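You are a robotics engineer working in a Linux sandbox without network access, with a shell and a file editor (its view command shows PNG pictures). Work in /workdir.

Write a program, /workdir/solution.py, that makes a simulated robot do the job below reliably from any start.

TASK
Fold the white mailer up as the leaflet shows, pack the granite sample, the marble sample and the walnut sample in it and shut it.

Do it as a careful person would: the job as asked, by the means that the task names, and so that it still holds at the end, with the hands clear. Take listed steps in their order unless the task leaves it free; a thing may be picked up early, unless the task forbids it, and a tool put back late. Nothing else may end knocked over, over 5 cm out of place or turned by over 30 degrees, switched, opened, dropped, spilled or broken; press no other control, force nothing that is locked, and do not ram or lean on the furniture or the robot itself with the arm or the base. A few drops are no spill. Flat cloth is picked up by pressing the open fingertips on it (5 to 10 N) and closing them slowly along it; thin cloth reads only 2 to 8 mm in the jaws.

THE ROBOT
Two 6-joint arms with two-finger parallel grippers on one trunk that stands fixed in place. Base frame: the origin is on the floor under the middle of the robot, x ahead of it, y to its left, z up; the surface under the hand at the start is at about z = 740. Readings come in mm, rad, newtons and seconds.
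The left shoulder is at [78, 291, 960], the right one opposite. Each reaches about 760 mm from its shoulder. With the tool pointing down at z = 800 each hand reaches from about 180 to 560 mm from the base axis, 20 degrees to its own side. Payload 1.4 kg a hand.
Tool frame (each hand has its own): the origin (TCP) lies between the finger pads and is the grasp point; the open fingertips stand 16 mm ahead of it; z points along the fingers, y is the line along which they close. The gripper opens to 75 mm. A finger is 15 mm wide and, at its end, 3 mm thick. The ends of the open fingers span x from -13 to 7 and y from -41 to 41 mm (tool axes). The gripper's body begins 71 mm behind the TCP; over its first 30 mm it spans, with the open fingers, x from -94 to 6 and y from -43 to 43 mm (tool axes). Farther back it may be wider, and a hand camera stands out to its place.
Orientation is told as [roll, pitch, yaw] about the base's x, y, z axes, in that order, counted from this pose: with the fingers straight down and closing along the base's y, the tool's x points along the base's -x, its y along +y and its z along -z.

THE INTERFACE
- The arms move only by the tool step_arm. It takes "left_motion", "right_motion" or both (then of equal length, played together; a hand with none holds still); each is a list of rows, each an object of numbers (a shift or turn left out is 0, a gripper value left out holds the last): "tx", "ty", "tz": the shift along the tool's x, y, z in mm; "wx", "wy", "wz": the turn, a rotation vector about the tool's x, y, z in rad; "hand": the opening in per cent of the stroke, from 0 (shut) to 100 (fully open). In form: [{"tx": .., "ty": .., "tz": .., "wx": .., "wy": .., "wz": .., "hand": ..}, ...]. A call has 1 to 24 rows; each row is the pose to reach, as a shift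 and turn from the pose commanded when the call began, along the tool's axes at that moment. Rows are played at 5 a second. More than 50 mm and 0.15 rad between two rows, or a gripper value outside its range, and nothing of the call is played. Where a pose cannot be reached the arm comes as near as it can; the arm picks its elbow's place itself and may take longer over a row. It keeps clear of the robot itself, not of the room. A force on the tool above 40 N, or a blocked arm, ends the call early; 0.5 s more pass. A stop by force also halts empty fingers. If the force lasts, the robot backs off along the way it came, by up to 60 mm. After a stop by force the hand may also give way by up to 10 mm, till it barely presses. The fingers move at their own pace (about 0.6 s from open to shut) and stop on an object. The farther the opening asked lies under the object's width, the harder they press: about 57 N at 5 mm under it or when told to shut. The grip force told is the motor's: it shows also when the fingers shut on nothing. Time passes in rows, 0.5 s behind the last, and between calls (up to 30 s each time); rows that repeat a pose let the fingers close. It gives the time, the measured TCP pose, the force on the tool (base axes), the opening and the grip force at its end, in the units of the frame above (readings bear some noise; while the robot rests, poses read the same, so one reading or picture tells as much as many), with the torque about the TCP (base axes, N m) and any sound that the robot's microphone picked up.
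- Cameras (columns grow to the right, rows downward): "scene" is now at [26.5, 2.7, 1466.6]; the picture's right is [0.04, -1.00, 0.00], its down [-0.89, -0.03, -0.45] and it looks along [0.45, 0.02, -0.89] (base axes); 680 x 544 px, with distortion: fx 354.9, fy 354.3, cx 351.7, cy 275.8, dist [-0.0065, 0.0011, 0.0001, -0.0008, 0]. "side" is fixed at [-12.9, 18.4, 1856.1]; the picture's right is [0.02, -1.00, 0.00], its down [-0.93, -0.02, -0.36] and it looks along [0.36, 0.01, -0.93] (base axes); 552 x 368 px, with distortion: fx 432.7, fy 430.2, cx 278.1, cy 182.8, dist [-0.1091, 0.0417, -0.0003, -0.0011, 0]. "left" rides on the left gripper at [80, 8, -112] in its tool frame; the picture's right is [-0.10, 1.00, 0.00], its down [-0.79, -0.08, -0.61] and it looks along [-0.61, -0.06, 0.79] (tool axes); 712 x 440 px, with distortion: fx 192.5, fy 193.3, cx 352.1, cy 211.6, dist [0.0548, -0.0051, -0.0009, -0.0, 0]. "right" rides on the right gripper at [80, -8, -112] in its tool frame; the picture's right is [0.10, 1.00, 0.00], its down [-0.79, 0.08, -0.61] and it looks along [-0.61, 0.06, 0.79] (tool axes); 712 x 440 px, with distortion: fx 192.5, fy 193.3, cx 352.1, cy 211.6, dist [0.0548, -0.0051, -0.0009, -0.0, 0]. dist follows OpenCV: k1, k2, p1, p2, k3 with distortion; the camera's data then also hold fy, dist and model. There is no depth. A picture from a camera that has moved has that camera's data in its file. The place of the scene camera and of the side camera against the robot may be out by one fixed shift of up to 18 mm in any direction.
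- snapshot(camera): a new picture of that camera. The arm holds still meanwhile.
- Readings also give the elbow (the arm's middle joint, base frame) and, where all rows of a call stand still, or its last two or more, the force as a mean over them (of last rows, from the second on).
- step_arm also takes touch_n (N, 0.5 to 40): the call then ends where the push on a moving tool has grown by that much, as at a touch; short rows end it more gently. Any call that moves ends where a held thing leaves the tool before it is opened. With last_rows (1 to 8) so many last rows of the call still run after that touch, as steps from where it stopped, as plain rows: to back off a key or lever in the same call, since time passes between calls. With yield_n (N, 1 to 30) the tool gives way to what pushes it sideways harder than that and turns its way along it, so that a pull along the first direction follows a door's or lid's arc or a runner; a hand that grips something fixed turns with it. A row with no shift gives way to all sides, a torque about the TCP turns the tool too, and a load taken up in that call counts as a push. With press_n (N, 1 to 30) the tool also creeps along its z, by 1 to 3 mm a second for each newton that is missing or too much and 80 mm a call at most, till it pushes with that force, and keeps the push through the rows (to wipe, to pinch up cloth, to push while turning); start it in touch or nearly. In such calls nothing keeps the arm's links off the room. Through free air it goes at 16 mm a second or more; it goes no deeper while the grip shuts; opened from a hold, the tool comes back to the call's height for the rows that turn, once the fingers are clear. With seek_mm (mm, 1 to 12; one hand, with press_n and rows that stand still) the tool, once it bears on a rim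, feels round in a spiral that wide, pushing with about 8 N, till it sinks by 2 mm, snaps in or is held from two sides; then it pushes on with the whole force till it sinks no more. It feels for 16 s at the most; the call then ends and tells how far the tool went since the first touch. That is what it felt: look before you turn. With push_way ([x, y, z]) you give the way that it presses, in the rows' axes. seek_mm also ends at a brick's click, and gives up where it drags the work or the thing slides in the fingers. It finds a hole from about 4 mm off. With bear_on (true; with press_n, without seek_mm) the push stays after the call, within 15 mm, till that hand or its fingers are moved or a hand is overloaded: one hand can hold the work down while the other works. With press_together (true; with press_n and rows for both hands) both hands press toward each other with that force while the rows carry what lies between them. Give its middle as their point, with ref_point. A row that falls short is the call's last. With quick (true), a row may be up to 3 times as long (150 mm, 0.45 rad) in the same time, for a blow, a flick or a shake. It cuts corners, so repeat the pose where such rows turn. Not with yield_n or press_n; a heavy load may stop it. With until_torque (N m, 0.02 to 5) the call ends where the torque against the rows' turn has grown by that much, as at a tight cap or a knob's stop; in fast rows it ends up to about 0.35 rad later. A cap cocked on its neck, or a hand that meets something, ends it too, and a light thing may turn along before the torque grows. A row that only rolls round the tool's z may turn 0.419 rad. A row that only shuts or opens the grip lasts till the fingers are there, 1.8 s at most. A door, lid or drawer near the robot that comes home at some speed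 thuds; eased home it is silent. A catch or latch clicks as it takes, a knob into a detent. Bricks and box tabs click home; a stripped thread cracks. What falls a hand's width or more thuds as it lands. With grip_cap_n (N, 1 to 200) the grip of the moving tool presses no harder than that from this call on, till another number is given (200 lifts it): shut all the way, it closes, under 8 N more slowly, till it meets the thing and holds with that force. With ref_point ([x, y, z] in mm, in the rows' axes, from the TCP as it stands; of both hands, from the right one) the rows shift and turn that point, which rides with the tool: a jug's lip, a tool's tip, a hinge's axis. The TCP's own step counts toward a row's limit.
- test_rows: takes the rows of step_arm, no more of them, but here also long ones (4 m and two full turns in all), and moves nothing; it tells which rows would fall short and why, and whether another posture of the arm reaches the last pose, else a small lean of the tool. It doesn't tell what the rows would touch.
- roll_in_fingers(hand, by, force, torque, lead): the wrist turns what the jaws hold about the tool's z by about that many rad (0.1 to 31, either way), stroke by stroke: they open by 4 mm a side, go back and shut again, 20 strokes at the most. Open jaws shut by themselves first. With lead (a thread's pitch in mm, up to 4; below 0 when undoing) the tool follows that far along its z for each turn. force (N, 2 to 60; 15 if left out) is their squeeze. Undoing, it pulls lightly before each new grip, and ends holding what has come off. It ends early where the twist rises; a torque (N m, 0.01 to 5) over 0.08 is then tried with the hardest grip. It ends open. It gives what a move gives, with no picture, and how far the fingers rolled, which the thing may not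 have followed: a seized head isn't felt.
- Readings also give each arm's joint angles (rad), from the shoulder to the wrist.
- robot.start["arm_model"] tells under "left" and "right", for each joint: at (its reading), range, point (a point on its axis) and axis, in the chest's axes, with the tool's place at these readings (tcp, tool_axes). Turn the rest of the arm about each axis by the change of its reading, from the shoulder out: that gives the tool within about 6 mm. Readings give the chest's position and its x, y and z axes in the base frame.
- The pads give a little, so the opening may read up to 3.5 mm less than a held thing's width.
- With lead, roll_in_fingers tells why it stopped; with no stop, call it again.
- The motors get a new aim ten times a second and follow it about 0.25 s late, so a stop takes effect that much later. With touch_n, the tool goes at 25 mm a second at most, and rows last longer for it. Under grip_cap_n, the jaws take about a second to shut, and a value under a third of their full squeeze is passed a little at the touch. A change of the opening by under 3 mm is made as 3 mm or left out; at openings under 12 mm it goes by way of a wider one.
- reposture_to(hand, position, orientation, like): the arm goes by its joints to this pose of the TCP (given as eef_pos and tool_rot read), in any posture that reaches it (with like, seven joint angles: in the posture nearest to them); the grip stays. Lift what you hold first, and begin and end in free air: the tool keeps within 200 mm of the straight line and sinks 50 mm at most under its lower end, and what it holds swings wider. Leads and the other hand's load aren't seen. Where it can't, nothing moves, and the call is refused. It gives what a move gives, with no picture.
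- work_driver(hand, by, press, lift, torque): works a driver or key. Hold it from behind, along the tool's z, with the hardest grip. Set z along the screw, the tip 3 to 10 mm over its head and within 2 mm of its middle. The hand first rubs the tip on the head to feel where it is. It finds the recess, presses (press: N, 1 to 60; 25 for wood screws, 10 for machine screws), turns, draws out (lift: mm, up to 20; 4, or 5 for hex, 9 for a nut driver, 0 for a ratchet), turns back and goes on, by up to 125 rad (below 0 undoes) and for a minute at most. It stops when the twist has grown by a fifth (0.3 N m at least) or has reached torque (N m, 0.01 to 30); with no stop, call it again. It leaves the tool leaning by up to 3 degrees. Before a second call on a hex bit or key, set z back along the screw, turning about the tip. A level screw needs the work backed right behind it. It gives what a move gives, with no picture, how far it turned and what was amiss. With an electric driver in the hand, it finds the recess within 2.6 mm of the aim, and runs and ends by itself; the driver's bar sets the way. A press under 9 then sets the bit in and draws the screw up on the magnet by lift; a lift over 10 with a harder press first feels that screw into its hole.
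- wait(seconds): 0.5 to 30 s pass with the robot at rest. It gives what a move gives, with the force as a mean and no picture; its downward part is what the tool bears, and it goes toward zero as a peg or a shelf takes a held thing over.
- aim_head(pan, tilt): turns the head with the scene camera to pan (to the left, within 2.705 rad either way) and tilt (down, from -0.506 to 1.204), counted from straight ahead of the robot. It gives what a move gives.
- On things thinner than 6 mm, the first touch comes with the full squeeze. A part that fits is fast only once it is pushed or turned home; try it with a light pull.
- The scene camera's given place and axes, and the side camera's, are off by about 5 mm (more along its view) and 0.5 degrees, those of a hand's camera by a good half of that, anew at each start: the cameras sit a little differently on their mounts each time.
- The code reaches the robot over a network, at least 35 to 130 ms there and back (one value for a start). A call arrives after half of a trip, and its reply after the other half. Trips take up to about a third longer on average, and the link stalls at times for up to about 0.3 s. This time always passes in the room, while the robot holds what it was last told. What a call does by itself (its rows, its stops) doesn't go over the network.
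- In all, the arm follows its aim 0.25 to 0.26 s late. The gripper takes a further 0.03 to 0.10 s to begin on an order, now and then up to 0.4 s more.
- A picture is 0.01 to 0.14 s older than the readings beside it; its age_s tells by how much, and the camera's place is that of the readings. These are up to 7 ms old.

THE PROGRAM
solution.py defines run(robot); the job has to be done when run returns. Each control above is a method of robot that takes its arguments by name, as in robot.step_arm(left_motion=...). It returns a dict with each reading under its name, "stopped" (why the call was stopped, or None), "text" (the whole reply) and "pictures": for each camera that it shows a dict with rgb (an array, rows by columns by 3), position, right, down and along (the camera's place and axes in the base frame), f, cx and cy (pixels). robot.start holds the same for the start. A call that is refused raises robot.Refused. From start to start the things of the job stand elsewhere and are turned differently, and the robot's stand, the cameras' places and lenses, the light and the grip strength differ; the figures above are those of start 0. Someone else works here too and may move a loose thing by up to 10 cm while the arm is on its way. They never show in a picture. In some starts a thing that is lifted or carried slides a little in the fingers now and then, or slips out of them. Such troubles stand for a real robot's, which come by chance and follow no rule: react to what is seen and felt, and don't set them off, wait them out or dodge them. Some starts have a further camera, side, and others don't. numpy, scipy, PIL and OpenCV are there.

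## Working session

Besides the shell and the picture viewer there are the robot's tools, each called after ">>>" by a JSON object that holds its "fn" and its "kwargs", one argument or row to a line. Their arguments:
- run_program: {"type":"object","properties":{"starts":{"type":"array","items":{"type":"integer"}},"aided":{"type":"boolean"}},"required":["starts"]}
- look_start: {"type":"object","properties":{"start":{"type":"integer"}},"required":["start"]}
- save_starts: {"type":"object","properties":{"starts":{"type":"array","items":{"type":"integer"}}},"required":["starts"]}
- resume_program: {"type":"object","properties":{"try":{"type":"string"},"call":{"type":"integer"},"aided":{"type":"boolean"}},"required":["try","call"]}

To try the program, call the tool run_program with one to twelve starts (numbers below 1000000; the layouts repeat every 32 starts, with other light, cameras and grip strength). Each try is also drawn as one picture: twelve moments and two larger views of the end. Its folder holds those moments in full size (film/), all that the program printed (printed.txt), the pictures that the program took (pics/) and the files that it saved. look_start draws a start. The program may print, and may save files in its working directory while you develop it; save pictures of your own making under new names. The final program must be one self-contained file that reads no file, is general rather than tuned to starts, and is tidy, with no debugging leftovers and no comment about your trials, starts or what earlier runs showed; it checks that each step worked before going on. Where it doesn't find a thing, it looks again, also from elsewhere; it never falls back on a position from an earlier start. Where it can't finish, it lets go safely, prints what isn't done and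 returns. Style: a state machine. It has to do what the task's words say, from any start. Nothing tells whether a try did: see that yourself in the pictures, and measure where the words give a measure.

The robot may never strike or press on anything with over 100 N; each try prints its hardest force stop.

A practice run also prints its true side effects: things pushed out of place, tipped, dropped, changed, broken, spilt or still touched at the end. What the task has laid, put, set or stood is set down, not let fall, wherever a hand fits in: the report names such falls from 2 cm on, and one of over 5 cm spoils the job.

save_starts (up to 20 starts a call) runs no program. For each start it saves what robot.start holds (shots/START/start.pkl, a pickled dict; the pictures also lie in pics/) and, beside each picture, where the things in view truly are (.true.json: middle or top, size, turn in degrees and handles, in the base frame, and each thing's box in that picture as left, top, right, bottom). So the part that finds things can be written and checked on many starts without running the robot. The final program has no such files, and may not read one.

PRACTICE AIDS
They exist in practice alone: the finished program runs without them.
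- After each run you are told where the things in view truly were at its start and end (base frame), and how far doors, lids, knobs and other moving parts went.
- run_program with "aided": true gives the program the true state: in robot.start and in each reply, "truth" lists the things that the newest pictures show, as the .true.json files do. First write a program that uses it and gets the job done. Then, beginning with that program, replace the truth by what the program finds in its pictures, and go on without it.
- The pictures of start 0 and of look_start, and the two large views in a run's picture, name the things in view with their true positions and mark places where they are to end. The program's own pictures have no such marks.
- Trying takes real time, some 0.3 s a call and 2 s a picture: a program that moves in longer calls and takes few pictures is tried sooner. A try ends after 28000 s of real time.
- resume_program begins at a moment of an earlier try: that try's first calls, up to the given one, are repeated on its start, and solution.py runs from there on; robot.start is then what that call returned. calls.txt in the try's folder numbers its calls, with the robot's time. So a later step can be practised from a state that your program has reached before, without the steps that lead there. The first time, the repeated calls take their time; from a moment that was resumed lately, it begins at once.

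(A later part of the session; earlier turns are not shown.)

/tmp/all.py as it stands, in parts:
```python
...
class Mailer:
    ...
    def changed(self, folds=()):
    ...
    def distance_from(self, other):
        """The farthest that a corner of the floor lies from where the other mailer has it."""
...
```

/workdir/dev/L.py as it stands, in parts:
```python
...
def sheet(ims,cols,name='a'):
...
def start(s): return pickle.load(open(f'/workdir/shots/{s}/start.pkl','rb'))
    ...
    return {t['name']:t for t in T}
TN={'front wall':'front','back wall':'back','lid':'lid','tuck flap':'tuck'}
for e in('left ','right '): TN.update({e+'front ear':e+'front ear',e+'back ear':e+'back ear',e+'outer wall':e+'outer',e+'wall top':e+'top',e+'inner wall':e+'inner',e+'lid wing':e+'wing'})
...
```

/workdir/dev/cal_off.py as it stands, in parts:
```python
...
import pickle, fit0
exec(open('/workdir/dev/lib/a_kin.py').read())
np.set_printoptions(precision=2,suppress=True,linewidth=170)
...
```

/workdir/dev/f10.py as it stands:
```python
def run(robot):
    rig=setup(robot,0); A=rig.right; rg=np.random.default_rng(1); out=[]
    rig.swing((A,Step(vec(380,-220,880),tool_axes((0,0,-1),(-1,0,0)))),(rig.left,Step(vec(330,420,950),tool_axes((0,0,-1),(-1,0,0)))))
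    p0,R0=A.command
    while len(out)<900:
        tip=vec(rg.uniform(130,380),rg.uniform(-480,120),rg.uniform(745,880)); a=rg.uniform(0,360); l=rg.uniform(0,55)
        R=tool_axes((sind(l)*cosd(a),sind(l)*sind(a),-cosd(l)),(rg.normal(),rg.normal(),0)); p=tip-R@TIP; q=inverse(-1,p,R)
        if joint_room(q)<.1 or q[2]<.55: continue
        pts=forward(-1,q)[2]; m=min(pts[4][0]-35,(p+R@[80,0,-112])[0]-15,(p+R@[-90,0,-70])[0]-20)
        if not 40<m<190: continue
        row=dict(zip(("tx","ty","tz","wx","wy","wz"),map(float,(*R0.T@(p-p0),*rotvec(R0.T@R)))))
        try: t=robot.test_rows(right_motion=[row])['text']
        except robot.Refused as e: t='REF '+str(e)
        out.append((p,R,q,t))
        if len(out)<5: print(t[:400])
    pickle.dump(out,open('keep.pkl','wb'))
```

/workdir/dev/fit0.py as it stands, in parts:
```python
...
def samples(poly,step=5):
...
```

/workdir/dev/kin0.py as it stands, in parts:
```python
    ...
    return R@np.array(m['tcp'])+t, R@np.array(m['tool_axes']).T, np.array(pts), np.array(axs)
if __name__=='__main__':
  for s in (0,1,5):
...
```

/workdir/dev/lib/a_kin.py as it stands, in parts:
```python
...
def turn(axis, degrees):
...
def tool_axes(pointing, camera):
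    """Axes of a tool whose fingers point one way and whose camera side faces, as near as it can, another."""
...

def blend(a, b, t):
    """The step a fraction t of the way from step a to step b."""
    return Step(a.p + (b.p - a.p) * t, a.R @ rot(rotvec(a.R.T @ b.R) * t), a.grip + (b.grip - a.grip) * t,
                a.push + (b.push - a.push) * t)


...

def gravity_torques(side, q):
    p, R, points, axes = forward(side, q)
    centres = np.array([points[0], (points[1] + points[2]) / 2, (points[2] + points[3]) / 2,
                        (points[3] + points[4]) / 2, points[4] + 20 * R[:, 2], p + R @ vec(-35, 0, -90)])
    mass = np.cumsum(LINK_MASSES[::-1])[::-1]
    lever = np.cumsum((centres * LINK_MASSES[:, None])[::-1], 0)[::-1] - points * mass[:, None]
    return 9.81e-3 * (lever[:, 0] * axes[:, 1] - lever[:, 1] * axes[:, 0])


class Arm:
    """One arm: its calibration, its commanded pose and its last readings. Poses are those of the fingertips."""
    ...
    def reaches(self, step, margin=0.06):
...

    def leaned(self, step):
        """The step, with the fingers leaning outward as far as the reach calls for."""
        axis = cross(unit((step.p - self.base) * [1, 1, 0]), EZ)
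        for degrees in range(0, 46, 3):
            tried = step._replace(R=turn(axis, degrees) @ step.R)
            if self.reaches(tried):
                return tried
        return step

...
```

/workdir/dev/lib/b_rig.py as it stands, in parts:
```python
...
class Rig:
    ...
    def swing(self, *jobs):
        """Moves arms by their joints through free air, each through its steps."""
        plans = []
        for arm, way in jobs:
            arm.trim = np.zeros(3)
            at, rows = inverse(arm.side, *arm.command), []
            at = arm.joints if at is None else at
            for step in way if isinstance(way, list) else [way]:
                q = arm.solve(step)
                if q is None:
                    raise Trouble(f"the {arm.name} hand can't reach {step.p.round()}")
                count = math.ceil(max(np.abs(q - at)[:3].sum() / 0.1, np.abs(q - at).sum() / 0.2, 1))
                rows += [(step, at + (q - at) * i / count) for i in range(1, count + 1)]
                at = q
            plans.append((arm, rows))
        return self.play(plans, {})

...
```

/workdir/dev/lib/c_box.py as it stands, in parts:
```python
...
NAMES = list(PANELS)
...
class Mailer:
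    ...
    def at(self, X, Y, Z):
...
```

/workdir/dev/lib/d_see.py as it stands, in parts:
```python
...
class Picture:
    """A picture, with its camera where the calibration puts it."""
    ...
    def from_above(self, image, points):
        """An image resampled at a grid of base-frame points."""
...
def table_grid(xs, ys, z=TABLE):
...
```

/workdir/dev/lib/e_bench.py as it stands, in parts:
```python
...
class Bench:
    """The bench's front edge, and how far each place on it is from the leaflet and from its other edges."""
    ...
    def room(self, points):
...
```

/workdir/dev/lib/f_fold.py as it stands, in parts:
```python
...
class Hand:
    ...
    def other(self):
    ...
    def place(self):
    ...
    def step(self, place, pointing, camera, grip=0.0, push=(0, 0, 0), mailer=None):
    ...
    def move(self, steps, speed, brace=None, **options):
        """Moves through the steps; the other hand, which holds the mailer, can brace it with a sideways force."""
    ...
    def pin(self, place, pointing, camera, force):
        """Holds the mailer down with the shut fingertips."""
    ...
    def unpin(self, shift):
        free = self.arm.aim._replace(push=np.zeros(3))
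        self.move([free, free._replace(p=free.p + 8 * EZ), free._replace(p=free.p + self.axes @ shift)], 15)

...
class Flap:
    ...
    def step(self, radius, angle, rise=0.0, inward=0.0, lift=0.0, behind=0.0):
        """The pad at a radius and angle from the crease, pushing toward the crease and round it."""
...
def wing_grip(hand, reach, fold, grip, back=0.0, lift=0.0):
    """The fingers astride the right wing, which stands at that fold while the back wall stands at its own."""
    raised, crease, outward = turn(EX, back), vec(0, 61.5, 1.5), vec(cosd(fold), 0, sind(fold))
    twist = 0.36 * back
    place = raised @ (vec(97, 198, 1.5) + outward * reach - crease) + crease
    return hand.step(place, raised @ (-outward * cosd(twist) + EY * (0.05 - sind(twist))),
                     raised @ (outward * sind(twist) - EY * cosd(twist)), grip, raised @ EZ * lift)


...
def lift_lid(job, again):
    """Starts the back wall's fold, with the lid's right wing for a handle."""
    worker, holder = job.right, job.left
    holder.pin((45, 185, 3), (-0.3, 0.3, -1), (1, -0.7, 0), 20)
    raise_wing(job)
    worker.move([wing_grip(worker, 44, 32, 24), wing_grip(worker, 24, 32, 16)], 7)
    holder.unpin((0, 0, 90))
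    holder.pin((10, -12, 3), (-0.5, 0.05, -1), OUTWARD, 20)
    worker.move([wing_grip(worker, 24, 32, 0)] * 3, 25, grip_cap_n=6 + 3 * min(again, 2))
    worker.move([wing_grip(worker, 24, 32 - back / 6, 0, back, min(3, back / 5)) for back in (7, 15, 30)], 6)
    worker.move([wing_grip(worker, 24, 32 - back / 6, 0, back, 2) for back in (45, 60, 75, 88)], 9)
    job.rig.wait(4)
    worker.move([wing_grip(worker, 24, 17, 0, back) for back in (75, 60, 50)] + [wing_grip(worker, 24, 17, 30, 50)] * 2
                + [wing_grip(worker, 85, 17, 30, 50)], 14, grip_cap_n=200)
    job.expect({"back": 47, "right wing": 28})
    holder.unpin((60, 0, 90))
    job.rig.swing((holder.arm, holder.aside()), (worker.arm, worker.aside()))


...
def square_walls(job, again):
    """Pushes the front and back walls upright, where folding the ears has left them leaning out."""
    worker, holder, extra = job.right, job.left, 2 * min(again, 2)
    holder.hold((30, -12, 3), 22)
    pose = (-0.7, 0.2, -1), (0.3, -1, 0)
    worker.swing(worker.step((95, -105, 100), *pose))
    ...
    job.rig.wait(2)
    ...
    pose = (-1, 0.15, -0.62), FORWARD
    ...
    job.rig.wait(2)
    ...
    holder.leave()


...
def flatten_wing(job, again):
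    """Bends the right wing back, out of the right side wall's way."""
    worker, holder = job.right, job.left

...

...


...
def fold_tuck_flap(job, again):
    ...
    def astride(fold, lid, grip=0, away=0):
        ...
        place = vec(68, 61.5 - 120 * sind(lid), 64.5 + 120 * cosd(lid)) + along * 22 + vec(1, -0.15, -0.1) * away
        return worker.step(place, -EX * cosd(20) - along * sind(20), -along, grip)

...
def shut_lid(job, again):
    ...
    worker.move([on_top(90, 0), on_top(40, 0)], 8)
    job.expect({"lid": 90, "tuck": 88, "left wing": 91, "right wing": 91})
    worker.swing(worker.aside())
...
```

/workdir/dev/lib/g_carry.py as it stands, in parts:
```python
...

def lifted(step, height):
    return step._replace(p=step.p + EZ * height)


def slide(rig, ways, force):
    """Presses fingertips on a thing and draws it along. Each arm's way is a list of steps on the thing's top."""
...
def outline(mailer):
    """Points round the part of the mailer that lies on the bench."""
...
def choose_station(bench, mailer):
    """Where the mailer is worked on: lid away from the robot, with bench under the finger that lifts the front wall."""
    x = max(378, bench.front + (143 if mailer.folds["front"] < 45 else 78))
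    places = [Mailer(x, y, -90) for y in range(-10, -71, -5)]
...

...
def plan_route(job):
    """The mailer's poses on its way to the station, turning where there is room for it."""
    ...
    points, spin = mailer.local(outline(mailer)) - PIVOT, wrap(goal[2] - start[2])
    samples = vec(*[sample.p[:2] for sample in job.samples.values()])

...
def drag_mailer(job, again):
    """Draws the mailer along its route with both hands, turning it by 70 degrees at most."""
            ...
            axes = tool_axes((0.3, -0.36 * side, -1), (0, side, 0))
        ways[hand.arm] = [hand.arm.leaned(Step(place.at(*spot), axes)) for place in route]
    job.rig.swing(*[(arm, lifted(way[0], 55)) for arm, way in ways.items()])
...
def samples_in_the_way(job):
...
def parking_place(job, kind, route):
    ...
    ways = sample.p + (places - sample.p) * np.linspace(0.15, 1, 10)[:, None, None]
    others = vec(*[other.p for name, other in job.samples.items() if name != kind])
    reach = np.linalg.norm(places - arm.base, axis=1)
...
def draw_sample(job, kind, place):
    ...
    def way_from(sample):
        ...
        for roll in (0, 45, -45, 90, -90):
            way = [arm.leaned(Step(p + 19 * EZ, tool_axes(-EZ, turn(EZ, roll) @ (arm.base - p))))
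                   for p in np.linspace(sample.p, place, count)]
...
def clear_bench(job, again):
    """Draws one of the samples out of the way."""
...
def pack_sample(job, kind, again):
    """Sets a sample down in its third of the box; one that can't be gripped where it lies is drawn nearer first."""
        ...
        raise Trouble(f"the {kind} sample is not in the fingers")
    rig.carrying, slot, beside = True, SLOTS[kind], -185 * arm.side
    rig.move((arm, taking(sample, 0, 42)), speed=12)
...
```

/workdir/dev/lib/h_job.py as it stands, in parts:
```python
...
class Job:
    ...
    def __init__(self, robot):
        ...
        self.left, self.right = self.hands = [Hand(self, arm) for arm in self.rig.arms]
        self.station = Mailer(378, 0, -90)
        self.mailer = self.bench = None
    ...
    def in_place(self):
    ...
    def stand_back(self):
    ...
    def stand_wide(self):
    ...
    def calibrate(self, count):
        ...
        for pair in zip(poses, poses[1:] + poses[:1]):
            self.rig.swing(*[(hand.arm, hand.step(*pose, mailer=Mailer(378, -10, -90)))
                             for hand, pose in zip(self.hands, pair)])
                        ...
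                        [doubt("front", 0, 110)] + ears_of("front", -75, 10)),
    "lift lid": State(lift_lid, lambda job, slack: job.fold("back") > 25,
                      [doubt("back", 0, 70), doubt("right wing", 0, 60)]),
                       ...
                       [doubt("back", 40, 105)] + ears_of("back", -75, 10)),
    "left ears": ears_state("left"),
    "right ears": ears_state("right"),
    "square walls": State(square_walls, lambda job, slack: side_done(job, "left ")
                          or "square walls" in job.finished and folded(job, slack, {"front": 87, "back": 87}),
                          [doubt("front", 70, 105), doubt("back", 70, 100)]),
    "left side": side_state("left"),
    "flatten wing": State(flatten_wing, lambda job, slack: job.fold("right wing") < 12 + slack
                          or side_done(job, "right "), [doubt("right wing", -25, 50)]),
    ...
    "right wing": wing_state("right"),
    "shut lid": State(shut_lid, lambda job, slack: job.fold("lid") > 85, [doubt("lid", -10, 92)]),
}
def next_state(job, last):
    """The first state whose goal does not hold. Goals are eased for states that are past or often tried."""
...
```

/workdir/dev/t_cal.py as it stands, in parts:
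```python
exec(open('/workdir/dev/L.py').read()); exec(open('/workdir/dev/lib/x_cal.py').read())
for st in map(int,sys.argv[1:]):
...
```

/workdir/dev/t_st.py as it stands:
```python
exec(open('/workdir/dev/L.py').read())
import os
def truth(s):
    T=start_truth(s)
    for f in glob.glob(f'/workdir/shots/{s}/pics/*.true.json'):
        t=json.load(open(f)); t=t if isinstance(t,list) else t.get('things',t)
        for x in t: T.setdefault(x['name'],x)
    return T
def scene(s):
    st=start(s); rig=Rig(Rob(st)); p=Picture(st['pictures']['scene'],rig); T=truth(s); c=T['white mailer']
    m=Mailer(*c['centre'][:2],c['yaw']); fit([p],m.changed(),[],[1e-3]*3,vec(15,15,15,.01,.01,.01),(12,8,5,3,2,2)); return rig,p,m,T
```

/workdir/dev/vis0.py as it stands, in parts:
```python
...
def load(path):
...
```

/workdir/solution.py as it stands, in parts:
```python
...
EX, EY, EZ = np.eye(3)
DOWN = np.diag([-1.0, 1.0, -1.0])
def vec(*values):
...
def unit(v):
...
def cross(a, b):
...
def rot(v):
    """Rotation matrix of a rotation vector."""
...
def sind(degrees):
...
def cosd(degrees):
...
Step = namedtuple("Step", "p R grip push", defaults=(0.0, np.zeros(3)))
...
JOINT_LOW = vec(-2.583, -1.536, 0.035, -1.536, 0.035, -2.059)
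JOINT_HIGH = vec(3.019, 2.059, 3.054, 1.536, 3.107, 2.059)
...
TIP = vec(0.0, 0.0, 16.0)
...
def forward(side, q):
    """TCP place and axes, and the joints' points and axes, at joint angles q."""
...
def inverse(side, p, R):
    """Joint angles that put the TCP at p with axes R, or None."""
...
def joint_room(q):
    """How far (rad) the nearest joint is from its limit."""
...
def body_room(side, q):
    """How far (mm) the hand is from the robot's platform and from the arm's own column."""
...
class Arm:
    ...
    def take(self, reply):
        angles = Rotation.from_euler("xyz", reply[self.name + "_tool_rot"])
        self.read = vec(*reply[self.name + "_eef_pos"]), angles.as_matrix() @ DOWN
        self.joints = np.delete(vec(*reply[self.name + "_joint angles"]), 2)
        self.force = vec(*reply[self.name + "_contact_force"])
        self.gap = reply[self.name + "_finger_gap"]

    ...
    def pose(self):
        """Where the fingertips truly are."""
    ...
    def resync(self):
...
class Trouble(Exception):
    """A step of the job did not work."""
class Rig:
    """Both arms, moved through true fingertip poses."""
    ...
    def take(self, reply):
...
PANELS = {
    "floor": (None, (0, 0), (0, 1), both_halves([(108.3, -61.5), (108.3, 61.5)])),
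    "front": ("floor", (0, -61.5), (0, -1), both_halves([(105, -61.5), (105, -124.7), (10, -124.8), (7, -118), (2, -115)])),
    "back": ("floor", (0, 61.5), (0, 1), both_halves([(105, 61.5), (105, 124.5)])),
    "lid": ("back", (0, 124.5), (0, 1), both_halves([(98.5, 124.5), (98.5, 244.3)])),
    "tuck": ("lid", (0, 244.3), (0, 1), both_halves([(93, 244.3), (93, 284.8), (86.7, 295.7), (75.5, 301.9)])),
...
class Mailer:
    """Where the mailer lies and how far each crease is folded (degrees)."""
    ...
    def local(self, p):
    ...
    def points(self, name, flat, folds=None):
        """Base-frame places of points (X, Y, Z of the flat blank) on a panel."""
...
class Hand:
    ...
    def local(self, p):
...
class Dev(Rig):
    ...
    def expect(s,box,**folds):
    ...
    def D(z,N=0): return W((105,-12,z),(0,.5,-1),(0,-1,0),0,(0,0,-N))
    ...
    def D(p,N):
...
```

```bash
cd /workdir/dev; mv lib/x_dev.py old/x_dev_old.py; mv lib/x_cal.py x_cal.py; sed -i 's#/workdir/dev/lib/x_cal.py#/workdir/dev/x_cal.py#' t_cal.py
cat > lib/x_dev.py <<'E'


import base64, pickle, time, zlib, traceback
np.set_printoptions(precision=1,suppress=True,linewidth=200)
TN={'front wall':'front','back wall':'back','lid':'lid','tuck flap':'tuck'}
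for e in('left ','right '): TN.update({e+'front ear':e+'front ear',e+'back ear':e+'back ear',e+'outer wall':e+'outer',e+'wall top':e+'top',e+'inner wall':e+'inner',e+'lid wing':e+'wing'})
def short(n): return ''.join(w[0] for w in n.split()) if ' ' in n else n
RESUME=None; STOP=None; PICS=[]; SAVES={}; D=type('D',(),dict(n=0,truth={},job=None,clock=0,t0=time.time()))
def say(*a):
    with open('log.txt','a') as f: print(f'[{D.n}]',*a,file=f)
class Proxy:
    def __init__(s,r,start): s.r=r; s.start=start; s.Refused=r.Refused
    def __getattr__(s,k):
        def call(**kw):
            D.n+=1; r=getattr(s.r,k)(**kw); D.clock=r.get('clock',D.clock)
            if k=='snapshot': D.truth.update({t['name']:t for t in r.get('truth') or []})
            else:
                extra=[l for l in r['text'].split('\n') if l.strip() and (':' not in l or not l.startswith(('left_','right_','left joints','right joints','clock','chest','head','stops so')))]
                if extra: say('   !',k,str(extra)[:230])
                TRACE.append((D.n,k,{x:r.get(x) for x in r if x.startswith(('left_','right_'))},[(a.aim,a.trim) for a in D.job.rig.arms]))
            return r
        return call
TRACE=[]
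def plain(v):
    if isinstance(v,Mailer): return ('M',v.pose.tolist(),{k:float(x) for k,x in v.folds.items()})
    if isinstance(v,Step): return ('St',[plain(x) for x in v])
    if isinstance(v,Sample): return ('Sa',v.p.tolist(),float(v.yaw))
    if isinstance(v,np.ndarray): return ('A',v.tolist())
    if isinstance(v,dict): return {k:plain(x) for k,x in v.items()}
    if isinstance(v,(list,tuple)): return ('L',[plain(x) for x in v])
    return v.item() if isinstance(v,np.generic) else v
def rich(v):
    if isinstance(v,dict): return {k:rich(x) for k,x in v.items()}
    if not isinstance(v,tuple): return v
    return {'M':lambda:Mailer(*v[1],v[2]),'St':lambda:Step(*map(rich,v[1])),'Sa':lambda:Sample(vec(*v[1]),v[2]),'A':lambda:np.array(v[1]),'L':lambda:[rich(x) for x in v[1]]}[v[0]]()
def state_of(job,bench=True):
    r=job.rig
    return plain(dict(mailer=job.mailer,station=job.station,samples=job.samples,packed=job.packed,tries=dict(job.tries),finished=list(job.finished),head=r.head_terms,
        reply={k:v for k,v in r.reply.items() if k not in('pictures','truth')},arms=[dict(terms=a.terms,trim=a.trim,command=a.command,aim=a.aim) for a in r.arms],
        bench=(job.bench.front,np.minimum(job.bench.distances,250).astype(np.uint8).tobytes()) if job.bench and bench else None))
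def restore(job,s):
    for k in('mailer','station','samples','packed'): setattr(job,k,s[k])
    job.tries=Counter(s['tries']); job.finished=set(s['finished']); job.rig.head_terms[:]=s['head']; job.rig.take(s['reply'])
    for a,d in zip(job.rig.arms,s['arms']): a.terms[:]=d['terms']; a.trim=d['trim']; a.command=tuple(d['command']); a.aim=d['aim']
    if s['bench']: job.bench=Bench.__new__(Bench); job.bench.front=s['bench'][0]; job.bench.distances=np.frombuffer(s['bench'][1],np.uint8).reshape(len(MAP_X),-1).astype(np.float32)
def _picture(self,arm=None):
    cam=arm.name if arm else 'scene'; c=self.robot.snapshot(camera=cam)['pictures'][cam]; d=dict(c)
    d['png']=cv2.imencode('.jpg',d.pop('rgb')[:,:,::-1],[cv2.IMWRITE_JPEG_QUALITY,96,cv2.IMWRITE_JPEG_SAMPLING_FACTOR,cv2.IMWRITE_JPEG_SAMPLING_FACTOR_444])[1]
    PICS.append(dict(cam=cam,pic=d,n=D.n,state=state_of(D.job,False),truth=dict(D.truth))); return Picture(c,self,arm)
def report(job):
    m=job.mailer
    if m is None: return ''
    T={TN[k[13:]]:t['now'] for k,t in D.truth.items() if k[13:] in TN and 'now' in t}; c=D.truth.get('white mailer')
    s=f"{m.pose}"+(f"/{vec(*c['centre'][:2],c['yaw'])}" if c else '')
    for k,v in m.folds.items():
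        t=T.get(k,v)
        if max(abs(v),abs(t))>3 and not(k.split()[-1] in('outer','top','inner','ear') and abs(v-90)<3.5 and abs(t-90)<3.5): s+=f' {short(k)}={v:.0f}'+(f'/{t:.0f}' if k in T else '')
    return s
def samples_text(job):
    s=''
    for k in SAMPLES:
        t=D.truth.get(k+' sample'); e=job.samples.get(k)
        s+=f' {k[:3]}='+(f'{vec(*e.p[:2],e.yaw).round()}' if e else f'in{job.packed[k][:2].round()}' if k in job.packed else '?')+(f"/{vec(*t['centre'],(t['yaw']+90)%180).round()}" if t else '')
    return s
def save():
    pickle.dump(dict(pics=PICS,saves=SAVES,trace=[plain(t) for t in TRACE]),open('log.pkl','wb'))
def instrument():
    global perform,track,locate_sample
    Rig.picture=_picture; _perform,_track,_locate,_let=perform,track,locate_sample,Job.let_go
    def perform(job,name):
        SAVES[D.n]=name,state_of(job)
        if name==STOP: raise Trouble('STOP')
        say('>>>',name,job.tries[name] or '',f't={D.clock:.0f} real={time.time()-D.t0:.0f}')
        try: _perform(job,name)
        finally: save()
        say('   =',report(job),samples_text(job) if name.split()[0] in('find','clear','pack') else '')
    def track(pictures,mailer,doubts):
        old=mailer.changed(); share=_track(pictures,mailer,doubts); d=mailer.distance_from(old)
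        if share<.8 or d>3: say(f'   track {len(pictures)} share {share:.2f} moved {d:.1f}',mailer.pose)
        return share
    def locate_sample(pictures,mailer,kind,near,reach=30):
        s,sure=_locate(pictures,mailer,kind,near,reach); t=D.truth.get(kind+' sample')
        if reach!=30: say('   locate',kind,vec(*s.p[:2],s.yaw),f'{sure:.2f}',vec(*t['centre'],(t['yaw']+90)%180) if t else '')
        return s,sure
    def let_go(job):
        say('   TROUBLE',traceback.format_exc().strip().split('\n')[-1],[l.split(', in ')[-1]+l.split(',')[1][5:] for l in traceback.format_exc().split('\n') if ', in ' in l][2:5]); _let(job)
    Job.let_go=let_go
def run(robot):
    instrument(); name='survey'; s=None
    if RESUME: D.n,name,s=pickle.loads(zlib.decompress(base64.b64decode(RESUME))); s=rich(s)
    job=D.job=Job(Proxy(robot,s['reply'] if s else robot.start))
    if s: restore(job,s)
    try:
        if 'begin' in globals(): name=begin(job,name)
        while name and job.tries[name]<STATES[name].tries:
            perform(job,name); name=next_state(job,name)
    except (Trouble,robot.Refused) as t: say('END',t)
    except Exception: say(traceback.format_exc())
    SAVES[D.n]=name,state_of(job); save(); say('FINISHED' if not name else 'STOPPED at '+name,f't={D.clock:.0f} real={time.time()-D.t0:.0f}'); print('end',name,dict(job.tries-Counter(list(STATES))))
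E
cat > mk.sh <<'E'
#!/bin/bash
# mk.sh [extra files]: dev build; mk.sh final: the final program
cd /workdir/dev
if [ "$1" = final ]; then cat lib/[a-w]_*.py > ../solution.py; else cat lib/[a-w]_*.py lib/x_dev.py "$@" > ../solution.py; fi
python3 -m py_compile ../solution.py
E
cat > res.py <<'E'
# res.py RUNDIR CALL [STOPSTATE] [extra.py]: dev build that resumes there
import sys,pickle,zlib,base64,os,glob
d=glob.glob(f'/workdir/runs/{sys.argv[1]}*')[0]; n=int(sys.argv[2]); name,s=pickle.load(open(d+'/log.pkl','rb'))['saves'][n]
open('/tmp/res_.py','w').write(f"RESUME={base64.b64encode(zlib.compress(pickle.dumps((n,name,s))))!r}\nSTOP={(sys.argv[3] if len(sys.argv)>3 else None)!r}\n")
os.system('/workdir/dev/mk.sh /tmp/res_.py '+' '.join(sys.argv[4:])); print(os.path.basename(d),n,name)
E
cat > off.py <<'E'
# offline kinematic + clearance check: python3 dev/off.py x y yaw [clear]
exec(open('/workdir/dev/L.py').read())
from scipy.spatial import cKDTree
def cloud(g,side):
    P=[];tag=[]
    for s in range(0,72,6):
        xb=np.interp(s,[0,51,71],[-6,-50,-90]); t=np.interp(s,[0,26,71],[2,9,22])
        for x in np.linspace(xb,6,max(2,int((6-xb)/10))):
            for sg in(1,-1): P+= [(x,sg*(g/2+t),-s),(x,sg*g/2,-s)]; tag+=['tip' if s<25 else 'finger']*2
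    for s in(87,102,117):
        for x in np.linspace(-94,6,8):
            for y in np.linspace(-43,43,7): P.append((x,y,-s)); tag.append('body')
    for s in range(125,220,15):
        for a in range(0,360,30): r=32 if s<160 else 42; P.append((-44+r*cosd(a),r*sind(a),-s)); tag.append('motor')
    for d in np.array(np.meshgrid(*[[-1,0,1]]*3)).reshape(3,-1).T: P.append(vec(80,8*side,-132)+d*16); tag.append('cam')
    for t in np.linspace(0,1,6): P.append(vec(-10,0,-150)*t+vec(70,8*side,-140)*(1-t)); tag.append('cam')
    return np.array(P),np.array(tag)
GRID={}
for n,(par,cr,way,poly) in PANELS.items():
    c=np.array(poly,np.float32); lo,hi=c.min(0),c.max(0)
    g=[(x,y,1.5) for x in np.arange(lo[0],hi[0]+1,4) for y in np.arange(lo[1],hi[1]+1,4) if cv2.pointPolygonTest(c,(float(x),float(y)),False)>=0]
    GRID[n]=np.array(g+[(*p,1.5) for p in poly])
class Fake:
    Refused=RuntimeError
    def __init__(s,clear=False,st=0):
        st=start(st); s.worst={}; s.clear=clear; s.low=[]; s.trees=None,None
        s.pose={n:(vec(*st[n+'_eef_pos']),Rotation.from_euler('xyz',st[n+'_tool_rot']).as_matrix()@DOWN) for n in('left','right')}; s.gap=dict(left=75,right=75)
        s.start=s.reply(); s.rows=0; s.calls=0; s.mingap=0
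    def reply(s):
        r=dict(stopped=None,text='',clock=0)
        for n,(p,R) in s.pose.items():
            q=inverse(1 if n=='left' else -1,p,R)
            r.update({n+'_eef_pos':list(p),n+'_tool_rot':list(Rotation.from_matrix(R@DOWN.T).as_euler('xyz')),n+'_joint angles':list(np.insert(q,2,0)),n+'_contact_force':[0,0,0],n+'_finger_gap':s.gap[n],n+'_finger_force':0})
        return r
    def note(s,k,v):
        if v<s.worst.get(k,1e9): s.worst[k]=v
    def check(s,moving,free):
        C={}
        for n,(p,R) in s.pose.items():
            side=1 if n=='left' else -1; q=inverse(side,p,R); s.note(n[0]+' joint%d'%np.minimum(q-JOINT_LOW,JOINT_HIGH-q).argmin(),joint_room(q)*100); s.note(n[0]+' keepout',body_room(side,q))
            if not s.clear: continue
            pts=forward(side,q)[2]; P,tag=cloud(s.gap[n],side); P=(P+TIP)@R.T+p
            for i,j,r in((2,3,38),(3,4,42)):
                ax=unit(pts[j]-pts[i]); u=unit(cross(ax,EZ+.01)); v=cross(ax,u)
                Q=[pts[i]+(pts[j]-pts[i])*t+r*(u*cosd(b)+v*sind(b)) for t in np.linspace(0,1.1,14 if i==2 else 5) for b in range(0,360,40)]
                P=np.vstack([P,Q]); tag=np.concatenate([tag,['arm']*len(Q)])
            C[n]=P,tag; s.note(n[0]+' table',P[(tag!='tip')&(tag!='finger'),2].min()-740); s.low.append(P[P[:,2]<740+26])
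        if not s.clear: return
        s.note('hands',cKDTree(C['left'][0]).query(C['right'][0])[0].min())
        box=s.job.mailer; key=str((box.pose,box.folds))
        if s.trees[0]!=key: s.trees=key,{pn:cKDTree(box.points(pn,g)) for pn,g in GRID.items()}
        for pn,T in s.trees[1].items():
            for n in moving:
                P,tag=C[n]
                if not free: P,tag=P[(tag!='tip')&(tag!='finger')],tag[(tag!='tip')&(tag!='finger')]
                d=T.query(P,distance_upper_bound=30)[0]
                if d.min()<(12 if free else 6): s.note(f'{"SWING " if free else ""}{n[0]}.{tag[d.argmin()]}~{short(pn)}',d.min())
    def step_arm(s,**k):
        f=sys._getframe(); free=False
        while f: free|=f.f_code.co_name=='swing'; f=f.f_back
        base=dict(s.pose); N=len(k.get('left_motion') or k['right_motion']); s.rows+=N; s.calls+=1
        for i in range(N):
            for n in s.pose:
                if n+'_motion' in k:
                    r=k[n+'_motion'][i]; p,R=base[n]; s.pose[n]=p+R@[r['tx'],r['ty'],r['tz']],R@rot([r['wx'],r['wy'],r['wz']]); s.gap[n]=max(r['hand']*.75,s.mingap)
            if i%2==0 or i==N-1: s.check([n for n in s.pose if n+'_motion' in k],free)
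        return s.reply()
    def wait(s,seconds): return s.reply()
    def reposture_to(s,**k): return s.reply()
    def report(s):
        out=[f'{k}={v:.0f}' for k,v in s.worst.items() if v<(5 if 'joint' in k else 8 if 'keep' in k else 15)]; s.worst={}; return ' '.join(out)
def fake_job(x,y,yaw,clear=False,st=0):
    f=Fake(clear,st); job=f.job=Job(f); job.mailer=Mailer(x,y,yaw); job.station=Mailer(x,y,-90)
    job.confirm=lambda *a:None; job.rig.picture=lambda a=None:None
    def look(doubts,arms=None):
        for lo,hi in doubts: job.expect({k:20 if 'top' in k else 12 for k in lo})
    job.look=look; return f,job
FOLDS=['front wall','lift lid','back wall','left ears','right ears','square walls','left side','flatten wing','right side','tuck flap','left wing','right wing','shut lid']
def run_folds(x,y,yaw,clear=False):
    f,job=fake_job(x,y,yaw,clear); job.packed={k:vec(SLOTS[k],4,3) for k in SAMPLES}; job.stand_wide(); job.stand_back(); out={'start':f.report()}
    for name in FOLDS:
        try: STATES[name].act(job,0); out[name]=f.report()
        except Trouble as t:
            import traceback; out[name]='FAIL '+str(t)+str([l.split(',')[1] for l in traceback.format_exc().split('\n') if 'f_fold' in l])
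            for a in job.rig.arms: a.resync()
            job.stand_back(); f.report()
    return f,out
if __name__=='__main__' and 'off.py' in sys.argv[0]:
    f,out=run_folds(*map(float,sys.argv[1:4]),len(sys.argv)>4)
    for k,v in out.items():
        if v: print(k,':',v)
    print('rows',f.rows,'calls',f.calls)
    if f.clear:
        L=f.job.mailer.local(np.vstack(f.low))
        for Y in range(-180,330,30):
            m=(L[:,1]>=Y)&(L[:,1]<Y+30)
            if m.any(): print(Y,int(L[m,0].min()),int(L[m,0].max()),end=' | ')
E
./mk.sh; time python3 off.py 378 -10 -90 clear
```

```text
front wall : hands=15
lift lid : r table=10 l.body~front=5
back wall : r.body~rw=3
left ears : r.body~front=4 l.body~lw=2 l.body~lfe=1
right ears : r.body~rw=1 r.body~rfe=5 l.body~front=3
square walls : r keepout=2 l.body~front=6
left side : r.body~front=5
flatten wing : l.body~front=2
right side : l.body~front=3 l.body~lfe=4 l.body~lo=4 l.body~lt=2 l.body~li=2
tuck flap : r.body~rw=3
shut lid : r.body~tuck=4
rows 2620 calls 242
-180 0 100 | -150 -8 100 | -120 -173 173 | -90 -182 182 | -60 -339 339 | -30 -343 343 | 0 -347 347 | 30 -237 160 | 60 -165 165 | 90 -161 275 | 120 -149 149 | 150 -88 181 | 180 -58 274 | 210 93 262 | 240 172 249 | 270 211 230 | 
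real	0m19.831s
user	0m18.883s
sys	0m0.213s
```

```bash
cd /workdir/dev; cat > t_rng.py <<'E'
exec(open('/workdir/dev/off.py').read().replace("'off.py' in","'zzz' in"))
for x,y,yaw in((364,-10,-90),(378,-10,-90),(392,-10,-90),(410,-10,-90),(430,-10,-90),(443,-10,-90),(457,-10,-90),(378,10,-90),(378,-40,-90),(378,-70,-90),(385,-10,-85),(385,-10,-95),(443,-60,-90)):
    f,out=run_folds(x,y,yaw); print((x,y,yaw),' | '.join(f'{k}: {v}' for k,v in out.items() if v))
E
time python3 t_rng.py
```

```text
(364, -10, -90) front wall: r keepout=2 | square walls: r keepout=-10
(378, -10, -90) square walls: r keepout=2
(392, -10, -90) lift lid: FAIL the left hand can't reach [577.  35. 833.][' line 215', ' line 65', ' line 38']
(410, -10, -90) lift lid: FAIL the left hand can't reach [595.  35. 833.][' line 215', ' line 65', ' line 38']
(430, -10, -90) lift lid: FAIL the left hand can't reach [615.  35. 806.][' line 215', ' line 65', ' line 38']
(443, -10, -90) lift lid: FAIL the left hand can't reach [628.  35. 820.][' line 215', ' line 65', ' line 38']
(457, -10, -90) lift lid: FAIL the left hand can't reach [642.  35. 820.][' line 215', ' line 65', ' line 38']
(378, 10, -90) square walls: r keepout=2
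(378, -40, -90) lift lid: FAIL the left hand can't reach [563.   5. 833.][' line 215', ' line 65', ' line 38'] | square walls: r keepout=2 | tuck flap: FAIL the right hand can't reach [ 416. -196.  926.][' line 438', ' line 38']
(378, -70, -90) lift lid: FAIL the left hand can't reach [563. -25. 820.][' line 215', ' line 65', ' line 38'] | square walls: r keepout=2 | tuck flap: FAIL the right hand can't reach [ 424. -238.  936.][' line 431', ' line 41']
(385, -10, -85) tuck flap: r joint3=3
(385, -10, -95) lift lid: FAIL the left hand can't reach [573.  19. 820.][' line 215', ' line 65', ' line 38'] | square walls: r keepout=-4
(443, -60, -90) tuck flap: FAIL the right hand can't reach [ 490. -228.  936.][' line 431', ' line 41']
real	0m58.305s
user	0m56.952s
sys	0m0.090s
```

```bash
cd /workdir/dev; python3 - <<'E'
s=open('lib/f_fold.py').read()
s=s.replace('''        self.move([free, free._replace(p=free.p + 8 * EZ), free._replace(p=free.p + self.axes @ shift)], 15)''','''        away = self.arm.leaned(free._replace(p=free.p + self.axes @ shift))
        self.move([free, free._replace(p=free.p + 8 * EZ), away], 15)''')
s=s.replace("holder.unpin((0, 0, 90))\n    holder.pin((10, -12, 3)","holder.unpin((0, -45, 70))\n    holder.pin((10, -12, 3)")
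s=s.replace("pose = (-0.7, 0.2, -1), (0.3, -1, 0)","pose = (-0.7, 0.2, -1), (1, -0.7, 0)")
s=s.replace("-EX * cosd(20) - along * sind(20), -along, grip)","-EX * cosd(28) - along * sind(28), -along, grip)")
open('lib/f_fold.py','w').write(s)
E
cat > t_rng.py <<'E'
exec(open('/workdir/dev/off.py').read().replace("'off.py' in","'zzz' in"))
for x,y,yaw in((368,-10,-90),(398,-10,-90),(415,-10,-90),(382,-40,-90),(382,-60,-90),(382,-80,-90),(390,-40,-85),(390,-40,-95)):
    f,out=run_folds(x,y,yaw); print((x,y,yaw),' | '.join(f'{k}: {v}' for k,v in out.items() if v))
E
python3 t_rng.py &
cat > t_l.py <<'E'
exec(open('/workdir/dev/t_st.py').read())
for s in range(22):
    rig,p,m,T=scene(s); b=Bench(p,m); x=max(382,b.front+143)
    print(s,b.front,[int(b.room(outline(Mailer(x,y,-90))).min()) for y in (0,-20,-40,-60,-80)],end=' | ')
E
python3 t_l.py; wait
```

```text
0 202.5 [148, 164, 180, 196, 193] | 1 297.5 [162, 174, 190, 206, 222] | 2 202.5 [123, 136, 152, 168, 184] | 3 202.5 [145, 149, 153, 157, 166] | 4 202.5 [111, 127, 143, 159, 175] | 5 202.5 [110, 114, 125, 137, 150] | 6 252.5 [75, 75, 75, 75, 76] | 7 202.5 [60, 63, 67, 72, 84] | 8 297.5 [155, 160, 172, 184, 196] | 9 297.5 [0, 10, 24, 39, 58] | 10 202.5 [45, 65, 85, 105, 125] | 11 202.5 [109, 113, 117, 123, 135] | 12 247.5 [52, 68, 86, 106, 110] | 13 202.5 [64, 78, 90, 105, 118] | 14 202.5 [0, 0, 0, 0, 5] | 15 247.5 [220, 208, 192, 179, 167] | 16 247.5 [40, 40, 40, 41, 45] | 17 252.5 [85, 85, 85, 85, 85] | 18 247.5 [441, 457, 473, 489, 505] | 19 202.5 [77, 91, 104, 120, 136] | 20 297.5 [249, 233, 217, 203, 190] | 21 202.5 [84, 97, 113, 129, 145] | (368, -10, -90) front wall: r keepout=6
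(398, -10, -90) 
(415, -10, -90) 
(382, -40, -90) 
(382, -60, -90) 
(382, -80, -90) tuck flap: r joint3=1
(390, -40, -85) 
(390, -40, -95) 
```

```bash
cd /workdir/dev; sed -i 's/max(378, /max(382, /; ' lib/g_carry.py; sed -i 's/self.station = Mailer(378, 0, -90)/self.station = Mailer(382, -10, -90)/; s/mailer=Mailer(378, -10, -90)/mailer=Mailer(382, -10, -90)/' lib/h_job.py
cat > t_l.py <<'E'
exec(open('/workdir/dev/t_st.py').read())
ims=[]
for s in (9,14,16,10):
    rig,p,m,T=scene(s); b=Bench(p,m); x=max(382,b.front+143)
    g=table_grid(np.arange(900,100,-2.5),np.arange(600,-600,-2.5)); im=p.from_above(p.rgb[:,:,::-1].copy(),g)
    im[b.room(g)==0]//=np.array([2,2,1],np.uint8)
    for q in outline(Mailer(x,-10,-90)): cv2.circle(im,(int((600-q[1])/2.5),int((900-q[0])/2.5)),1,(255,0,0),-1)
    ims.append(im)
sheet(ims,2)
E
python3 t_l.py
```

```text
(no output)
```

View /workdir/view/a.png

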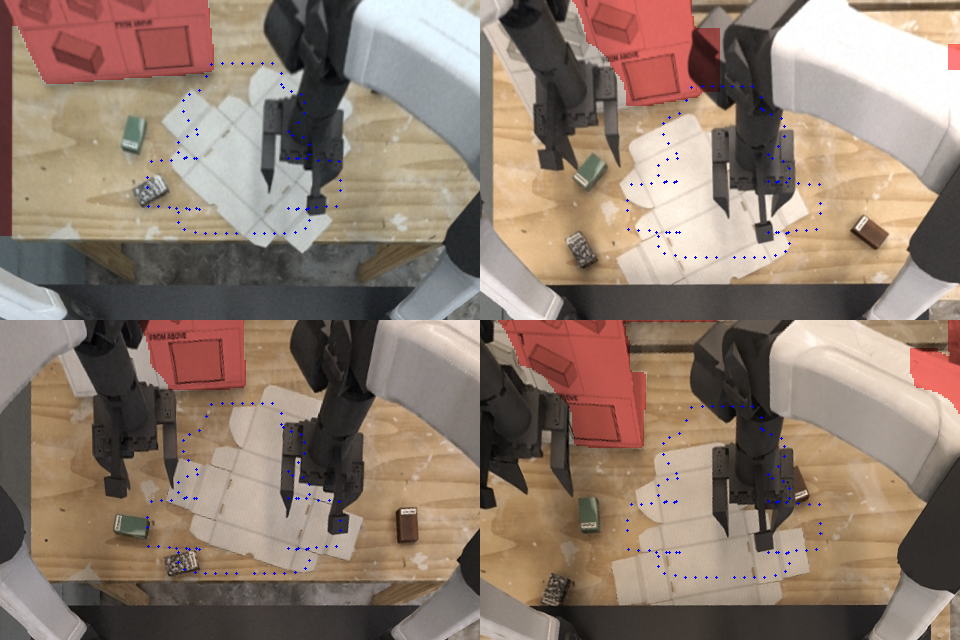

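```bash
cd /workdir/dev; cat > t_plan.py <<'E'
exec(open('/workdir/dev/off.py').read().replace("'off.py' in","'zzz' in")); exec(open('/workdir/dev/t_st.py').read().split('\n',1)[1])
import traceback
def locate_sample(pics,m,kind,near,reach=30): return Sample(near,YAW[kind]),.8
ims=[]
for s in map(int,sys.argv[1:]):
    rig,p,m,T=scene(s); f,job=fake_job(*m.pose,False,s); job.bench=Bench(p,m); job.station=choose_station(job.bench,m)
    YAW={k:T[k+' sample']['yaw']+90 for k in SAMPLES}; job.samples={k:Sample(vec(*T[k+' sample']['centre'][:2],740),YAW[k]) for k in SAMPLES}
    g=table_grid(np.arange(850,100,-4.),np.arange(600,-600,-4.)); im=p.from_above(p.rgb[:,:,::-1].copy(),g); px=lambda q:(int((600-q[1])/4),int((850-q[0])/4))
    out=f'{s} y0={job.station.pose[1]:.0f}'; job.stand_wide(); job.stand_back(); t0=time.time()
    try:
        for n in range(6):
            if not samples_in_the_way(job): break
            old=dict(job.samples); clear_bench(job,0)
            for k in SAMPLES:
                if old[k] is not job.samples[k]: cv2.arrowedLine(im,px(old[k].p),px(job.samples[k].p),(0,0,255),1); out+=f' {k[0]}{job.samples[k].p[:2].astype(int)}'
        out+=' '+f.report()
        for n in range(6):
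            if job.in_place(): break
            r=plan_route(job)
            if n==0:
                for q in r[::2]:
                    for o in outline(q): im[np.clip(px(o)[1],0,len(im)-1),np.clip(px(o)[0],0,im.shape[1]-1)]=(255,0,0)
                out+=f' room={min(job.bench.room(outline(q)).min() for q in r):.0f}'
            drag_mailer(job,0); out+=f' >{job.mailer.pose.round().astype(int)}'+('!' if samples_in_the_way(job) else '')
        out+=' '+f.report()
        job.expect({k:90 for k in NAMES[1:] if k not in('lid','tuck') and 'wing' not in k}); job.station=choose_station(job.bench,job.mailer)
        if not job.in_place(): drag_mailer(job,0)
        f.mingap=43; f.clear=True
        for k in SAMPLES:
            for n in range(3):
                if k not in job.packed: pack_sample(job,k,0); out+='' if k in job.packed else f' draw {k}'
        out+=' '+f.report()
    except Trouble as t: out+=' FAIL '+str(t)+str([l.split(',')[1] for l in traceback.format_exc().split('\n') if 'g_carry' in l])
    print(out,f'{time.time()-t0:.0f}s'); cv2.putText(im,str(s),(3,14),0,.5,(0,0,255)); ims.append(im)
sheet(ims,4,'p'+sys.argv[1])
E
(python3 t_plan.py $(seq 0 10) > /tmp/p0 2>&1 & python3 t_plan.py $(seq 11 21) > /tmp/p1 2>&1; wait); cat /tmp/p0 /tmp/p1
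```

```text
0 y0=-10 m[470 350] g[360 380]  room=157 >[382 -10 -90]  SWING r.body~rw=7 3s
1 y0=-10  room=169 >[478  17 163] >[445  23 216] >[440 -10 270]  SWING l.finger~lw=8 SWING r.finger~rw=12 4s
2 y0=-10 w[ 370 -370]  room=27 >[382 -10 -90]  draw granite  4s
3 y0=-10 m[370 350] w[ 350 -420] g[490 350] r keepout=4 room=148 >[382 -10 -90]  SWING l.body~lw=10 4s
Traceback (most recent call last):
  File "/workdir/dev/t_plan.py", line 31, in <module>
    if k not in job.packed: pack_sample(job,k,0); out+='' if k in job.packed else f' draw {k}'
                            ~~~~~~~~~~~^^^^^^^^^
  File "/workdir/dev/lib/g_carry.py", line 220, in pack_sample
    draw_sample(job, kind, parking_place(job, kind, [job.mailer])[0])
                           ~~~~~~~~~~~~~^^^^^^^^^^^^^^^^^^^^^^^^^
  File "/workdir/dev/lib/g_carry.py", line 163, in parking_place
    105 - cdist(places, others).min(1), reach - 440, 310 - reach,
          ~~~~~^^^^^^^^^^^^^^^^
ValueError: XB must be a 2-dimensional array.
11 y0=-10 m[370 350] g[480 350]  room=112 >[382 -10 -90]   4s
12 y0=-10 w[ 370 -370] FAIL the granite sample is out of reach[' line 211', ' line 198', ' line 174', ' line 198', ' line 196'] 1s
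13 y0=-10 w[ 490 -370]  room=21 >[423 -60 -33] >[382 -10 -90]  SWING l.finger~lw=9 5s
14 y0=-10 m[470 350]  room=0 >[382 -10 -90]  draw granite  4s
Traceback (most recent call last):
  File "/workdir/dev/t_plan.py", line 31, in <module>
    if k not in job.packed: pack_sample(job,k,0); out+='' if k in job.packed else f' draw {k}'
                            ~~~~~~~~~~~^^^^^^^^^
  File "/workdir/dev/lib/g_carry.py", line 220, in pack_sample
    draw_sample(job, kind, parking_place(job, kind, [job.mailer])[0])
                           ~~~~~~~~~~~~~^^^^^^^^^^^^^^^^^^^^^^^^^
  File "/workdir/dev/lib/g_carry.py", line 163, in parking_place
    105 - cdist(places, others).min(1), reach - 440, 310 - reach,
          ~~~~~^^^^^^^^^^^^^^^^
ValueError: XB must be a 2-dimensional array.
```

```bash
cd /workdir/dev; python3 - <<'E'
s=open('lib/a_kin.py').read()
s=s.replace('''    def leaned(self, step):
        """The step, with the fingers leaning outward as far as the reach calls for."""''','''    def leaned(self, step, headroom=0.0):
        """The step, with the fingers leaning outward as far as the reach, there and so much higher, calls for."""''')
s=s.replace('''            if self.reaches(tried):
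                return tried''','''            if all(self.reaches(lifted(tried, height)) for height in {0.0, headroom}):
                return tried''')
s=s.replace('''def blend(a, b, t):''','''def lifted(step, height):
    return step._replace(p=step.p + EZ * height)


def blend(a, b, t):''')
open('lib/a_kin.py','w').write(s)
s=open('lib/g_carry.py').read()
s=s.replace('''def lifted(step, height):
    return step._replace(p=step.p + EZ * height)


''','')
s=s.replace("hand.arm.leaned(Step(place.at(*spot), axes))","hand.arm.leaned(Step(place.at(*spot), axes), 55)")
s=s.replace("turn(EZ, roll) @ (arm.base - p))))","turn(EZ, roll) @ (arm.base - p))), 55)")
s=s.replace("others = vec(*[other.p for name","others = vec(job.mailer.origin, *[other.p for name")
s=s.replace("samples = vec(*[sample.p[:2] for sample in job.samples.values()])","samples = vec(*[sample.p[:2] for sample in job.samples.values()]).reshape(-1, 2)")
s=s.replace("SLOTS[kind], -185 * arm.side","SLOTS[kind], -220 * arm.side")
open('lib/g_carry.py','w').write(s)
E
(python3 t_plan.py $(seq 0 10) > /tmp/p0 2>&1 & python3 t_plan.py $(seq 11 21) > /tmp/p1 2>&1; wait); cat /tmp/p0 /tmp/p1
```

```text
0 y0=-10 m[470 350] g[360 380]  room=157 >[382 -10 -90]   3s
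1 y0=-10  room=169 >[478  17 163] >[445  23 216] >[440 -10 270]   5s
2 y0=-10 w[ 370 -370]  room=27 >[382 -10 -90]  draw granite  4s
3 y0=-10 m[370 350] w[ 350 -420] g[490 350] r keepout=4 room=148 >[382 -10 -90]   4s
4 y0=-10 g[370 350]  room=120 >[382 -10 -90]  draw marble draw walnut r keepout=-3 5s
5 y0=-10 m[410 350]  room=113 >[382 -10 -90]   3s
6 y0=-10 g[390 350]  room=65 >[412 -87 -44] >[396 -10 -90]  draw marble  5s
7 y0=-10 m[360 380]  room=54 >[382 -10 -90]   3s
8 y0=-10 m[470 460]  room=158 >[440 -10 -90]   4s
9 y0=-40 m[490 320] g[380 320] w[ 480 -400]  room=25 >[440 -40 -90]   4s
10 y0=-10 w[ 480 -370]  room=44 >[382 -10 -90]  draw granite l keepout=-9 3s
11 y0=-10 m[370 350] g[480 350]  room=112 >[382 -10 -90]   4s
12 y0=-10 w[ 370 -370] g[470 460]  room=38 >[390 -10 -90]   3s
13 y0=-10 w[ 490 -370]  room=21 >[423 -60 -33] >[382 -10 -90]   5s
14 y0=-10 m[470 350]  room=0 >[382 -10 -90]  draw granite  4s
15 y0=-10 g[400 350]  room=115 >[427 -49 203] >[390 -10 270]  draw walnut  6s
16 y0=-10 m[380 350] g[490 350]  room=16 >[390 -10 -90]   4s
17 y0=-10 m[490 350] g[370 350]  room=25 >[396 -10 -90]   4s
18 y0=-10 m[370 350]  room=426 >[390 -10 -90]   3s
19 y0=-10  room=84 >[382 -10 -90]  draw granite l keepout=-9 4s
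20 y0=-10  room=164 >[440 -10 -90]  draw walnut r table=-29 4s
21 y0=-10  room=33 >[382 -10 -90]  draw granite l keepout=5 3s
```

```bash
cd /workdir/dev; python3 - <<'E'
s=open('lib/a_kin.py').read()
s=s.replace('''def gravity_torques(''','''def kept_clear(side, q):
    """Joint angles like q, with the hand moved out and up as far as the robot's body calls for."""
    p, R = forward(side, q)[:2]
    away = unit((p - (0, 300 * side, 0)) * [1, 1, 0] + (50, 0, 80))
    for shift in range(0, 80, 4):
        moved = inverse(side, p + away * shift, R)
        if joint_room(moved) > 0.02 and body_room(side, moved) > 9:
            return moved
    return q


def gravity_torques(''')
open('lib/a_kin.py','w').write(s)
s=open('lib/b_rig.py').read()
s=s.replace('''                rows += [(step, at + (q - at) * i / count) for i in range(1, count + 1)]
''','''                rows += [(step, kept_clear(arm.side, at + (q - at) * i / count)) for i in range(1, count)] + [(step, q)]
''')
open('lib/b_rig.py','w').write(s)
E
cat > t_far.py <<'E'
exec(open('/workdir/dev/L.py').read())
a=Arm('right')
for p in ((677,-450),(708,-349),(624,-472),(637,-264),(197,-192),(216,-379),(222,-404),(259,-404)):
    p=vec(*p,759); o=f'{p} r={np.linalg.norm((p-a.base)[:2]):.0f}'
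    for roll in (0,45,-45,90,-90):
        for h in (55,30):
            s=a.leaned(Step(p,tool_axes(-EZ,turn(EZ,roll)@(a.base-p))),h)
            o+=f' {roll},{h}:'+(f'{math.degrees(math.acos(-s.R[2,2])):.0f}' if a.reaches(s) and a.reaches(lifted(s,h)) else '-')
    print(o)
E
python3 t_far.py; python3 t_plan.py 4 10 19 20 21 3
```

```text
[ 677. -450.  759.] r=635 0,55:36 0,30:36 45,55:33 45,30:33 -45,55:33 -45,30:33 90,55:27 90,30:27 -90,55:27 -90,30:27
[ 708. -349.  759.] r=650 0,55:39 0,30:39 45,55:39 45,30:36 -45,55:39 -45,30:36 90,55:30 90,30:30 -90,55:30 -90,30:30
[ 624. -472.  759.] r=590 0,55:27 0,30:27 45,55:24 45,30:24 -45,55:24 -45,30:24 90,55:18 90,30:18 -90,55:18 -90,30:18
[ 637. -264.  759.] r=578 0,55:24 0,30:24 45,55:21 45,30:21 -45,55:21 -45,30:21 90,55:15 90,30:15 -90,55:15 -90,30:15
[ 197. -192.  759.] r=174 0,55:0 0,30:0 45,55:- 45,30:- -45,55:0 -45,30:0 90,55:- 90,30:- -90,55:0 -90,30:0
[ 216. -379.  759.] r=175 0,55:0 0,30:0 45,55:0 45,30:0 -45,55:0 -45,30:0 90,55:0 90,30:0 -90,55:- -90,30:-
[ 222. -404.  759.] r=193 0,55:0 0,30:0 45,55:0 45,30:0 -45,55:0 -45,30:0 90,55:0 90,30:0 -90,55:- -90,30:-
[ 259. -404.  759.] r=225 0,55:0 0,30:0 45,55:0 45,30:0 -45,55:0 -45,30:0 90,55:0 90,30:0 -90,55:0 -90,30:0
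4 y0=-10 g[370 350]  room=120 >[382 -10 -90]  draw marble draw walnut r keepout=-3 3s
10 y0=-10 w[ 480 -370]  room=44 >[382 -10 -90]  draw granite l keepout=-9 2s
19 y0=-10  room=84 >[382 -10 -90]  draw granite l keepout=-9 2s
20 y0=-10  room=164 >[440 -10 -90]  draw walnut r table=-29 3s
21 y0=-10  room=33 >[382 -10 -90]  draw granite l keepout=5 2s
3 y0=-10 m[370 350] w[ 350 -420] g[490 350] r keepout=4 room=148 >[382 -10 -90]   3s
```

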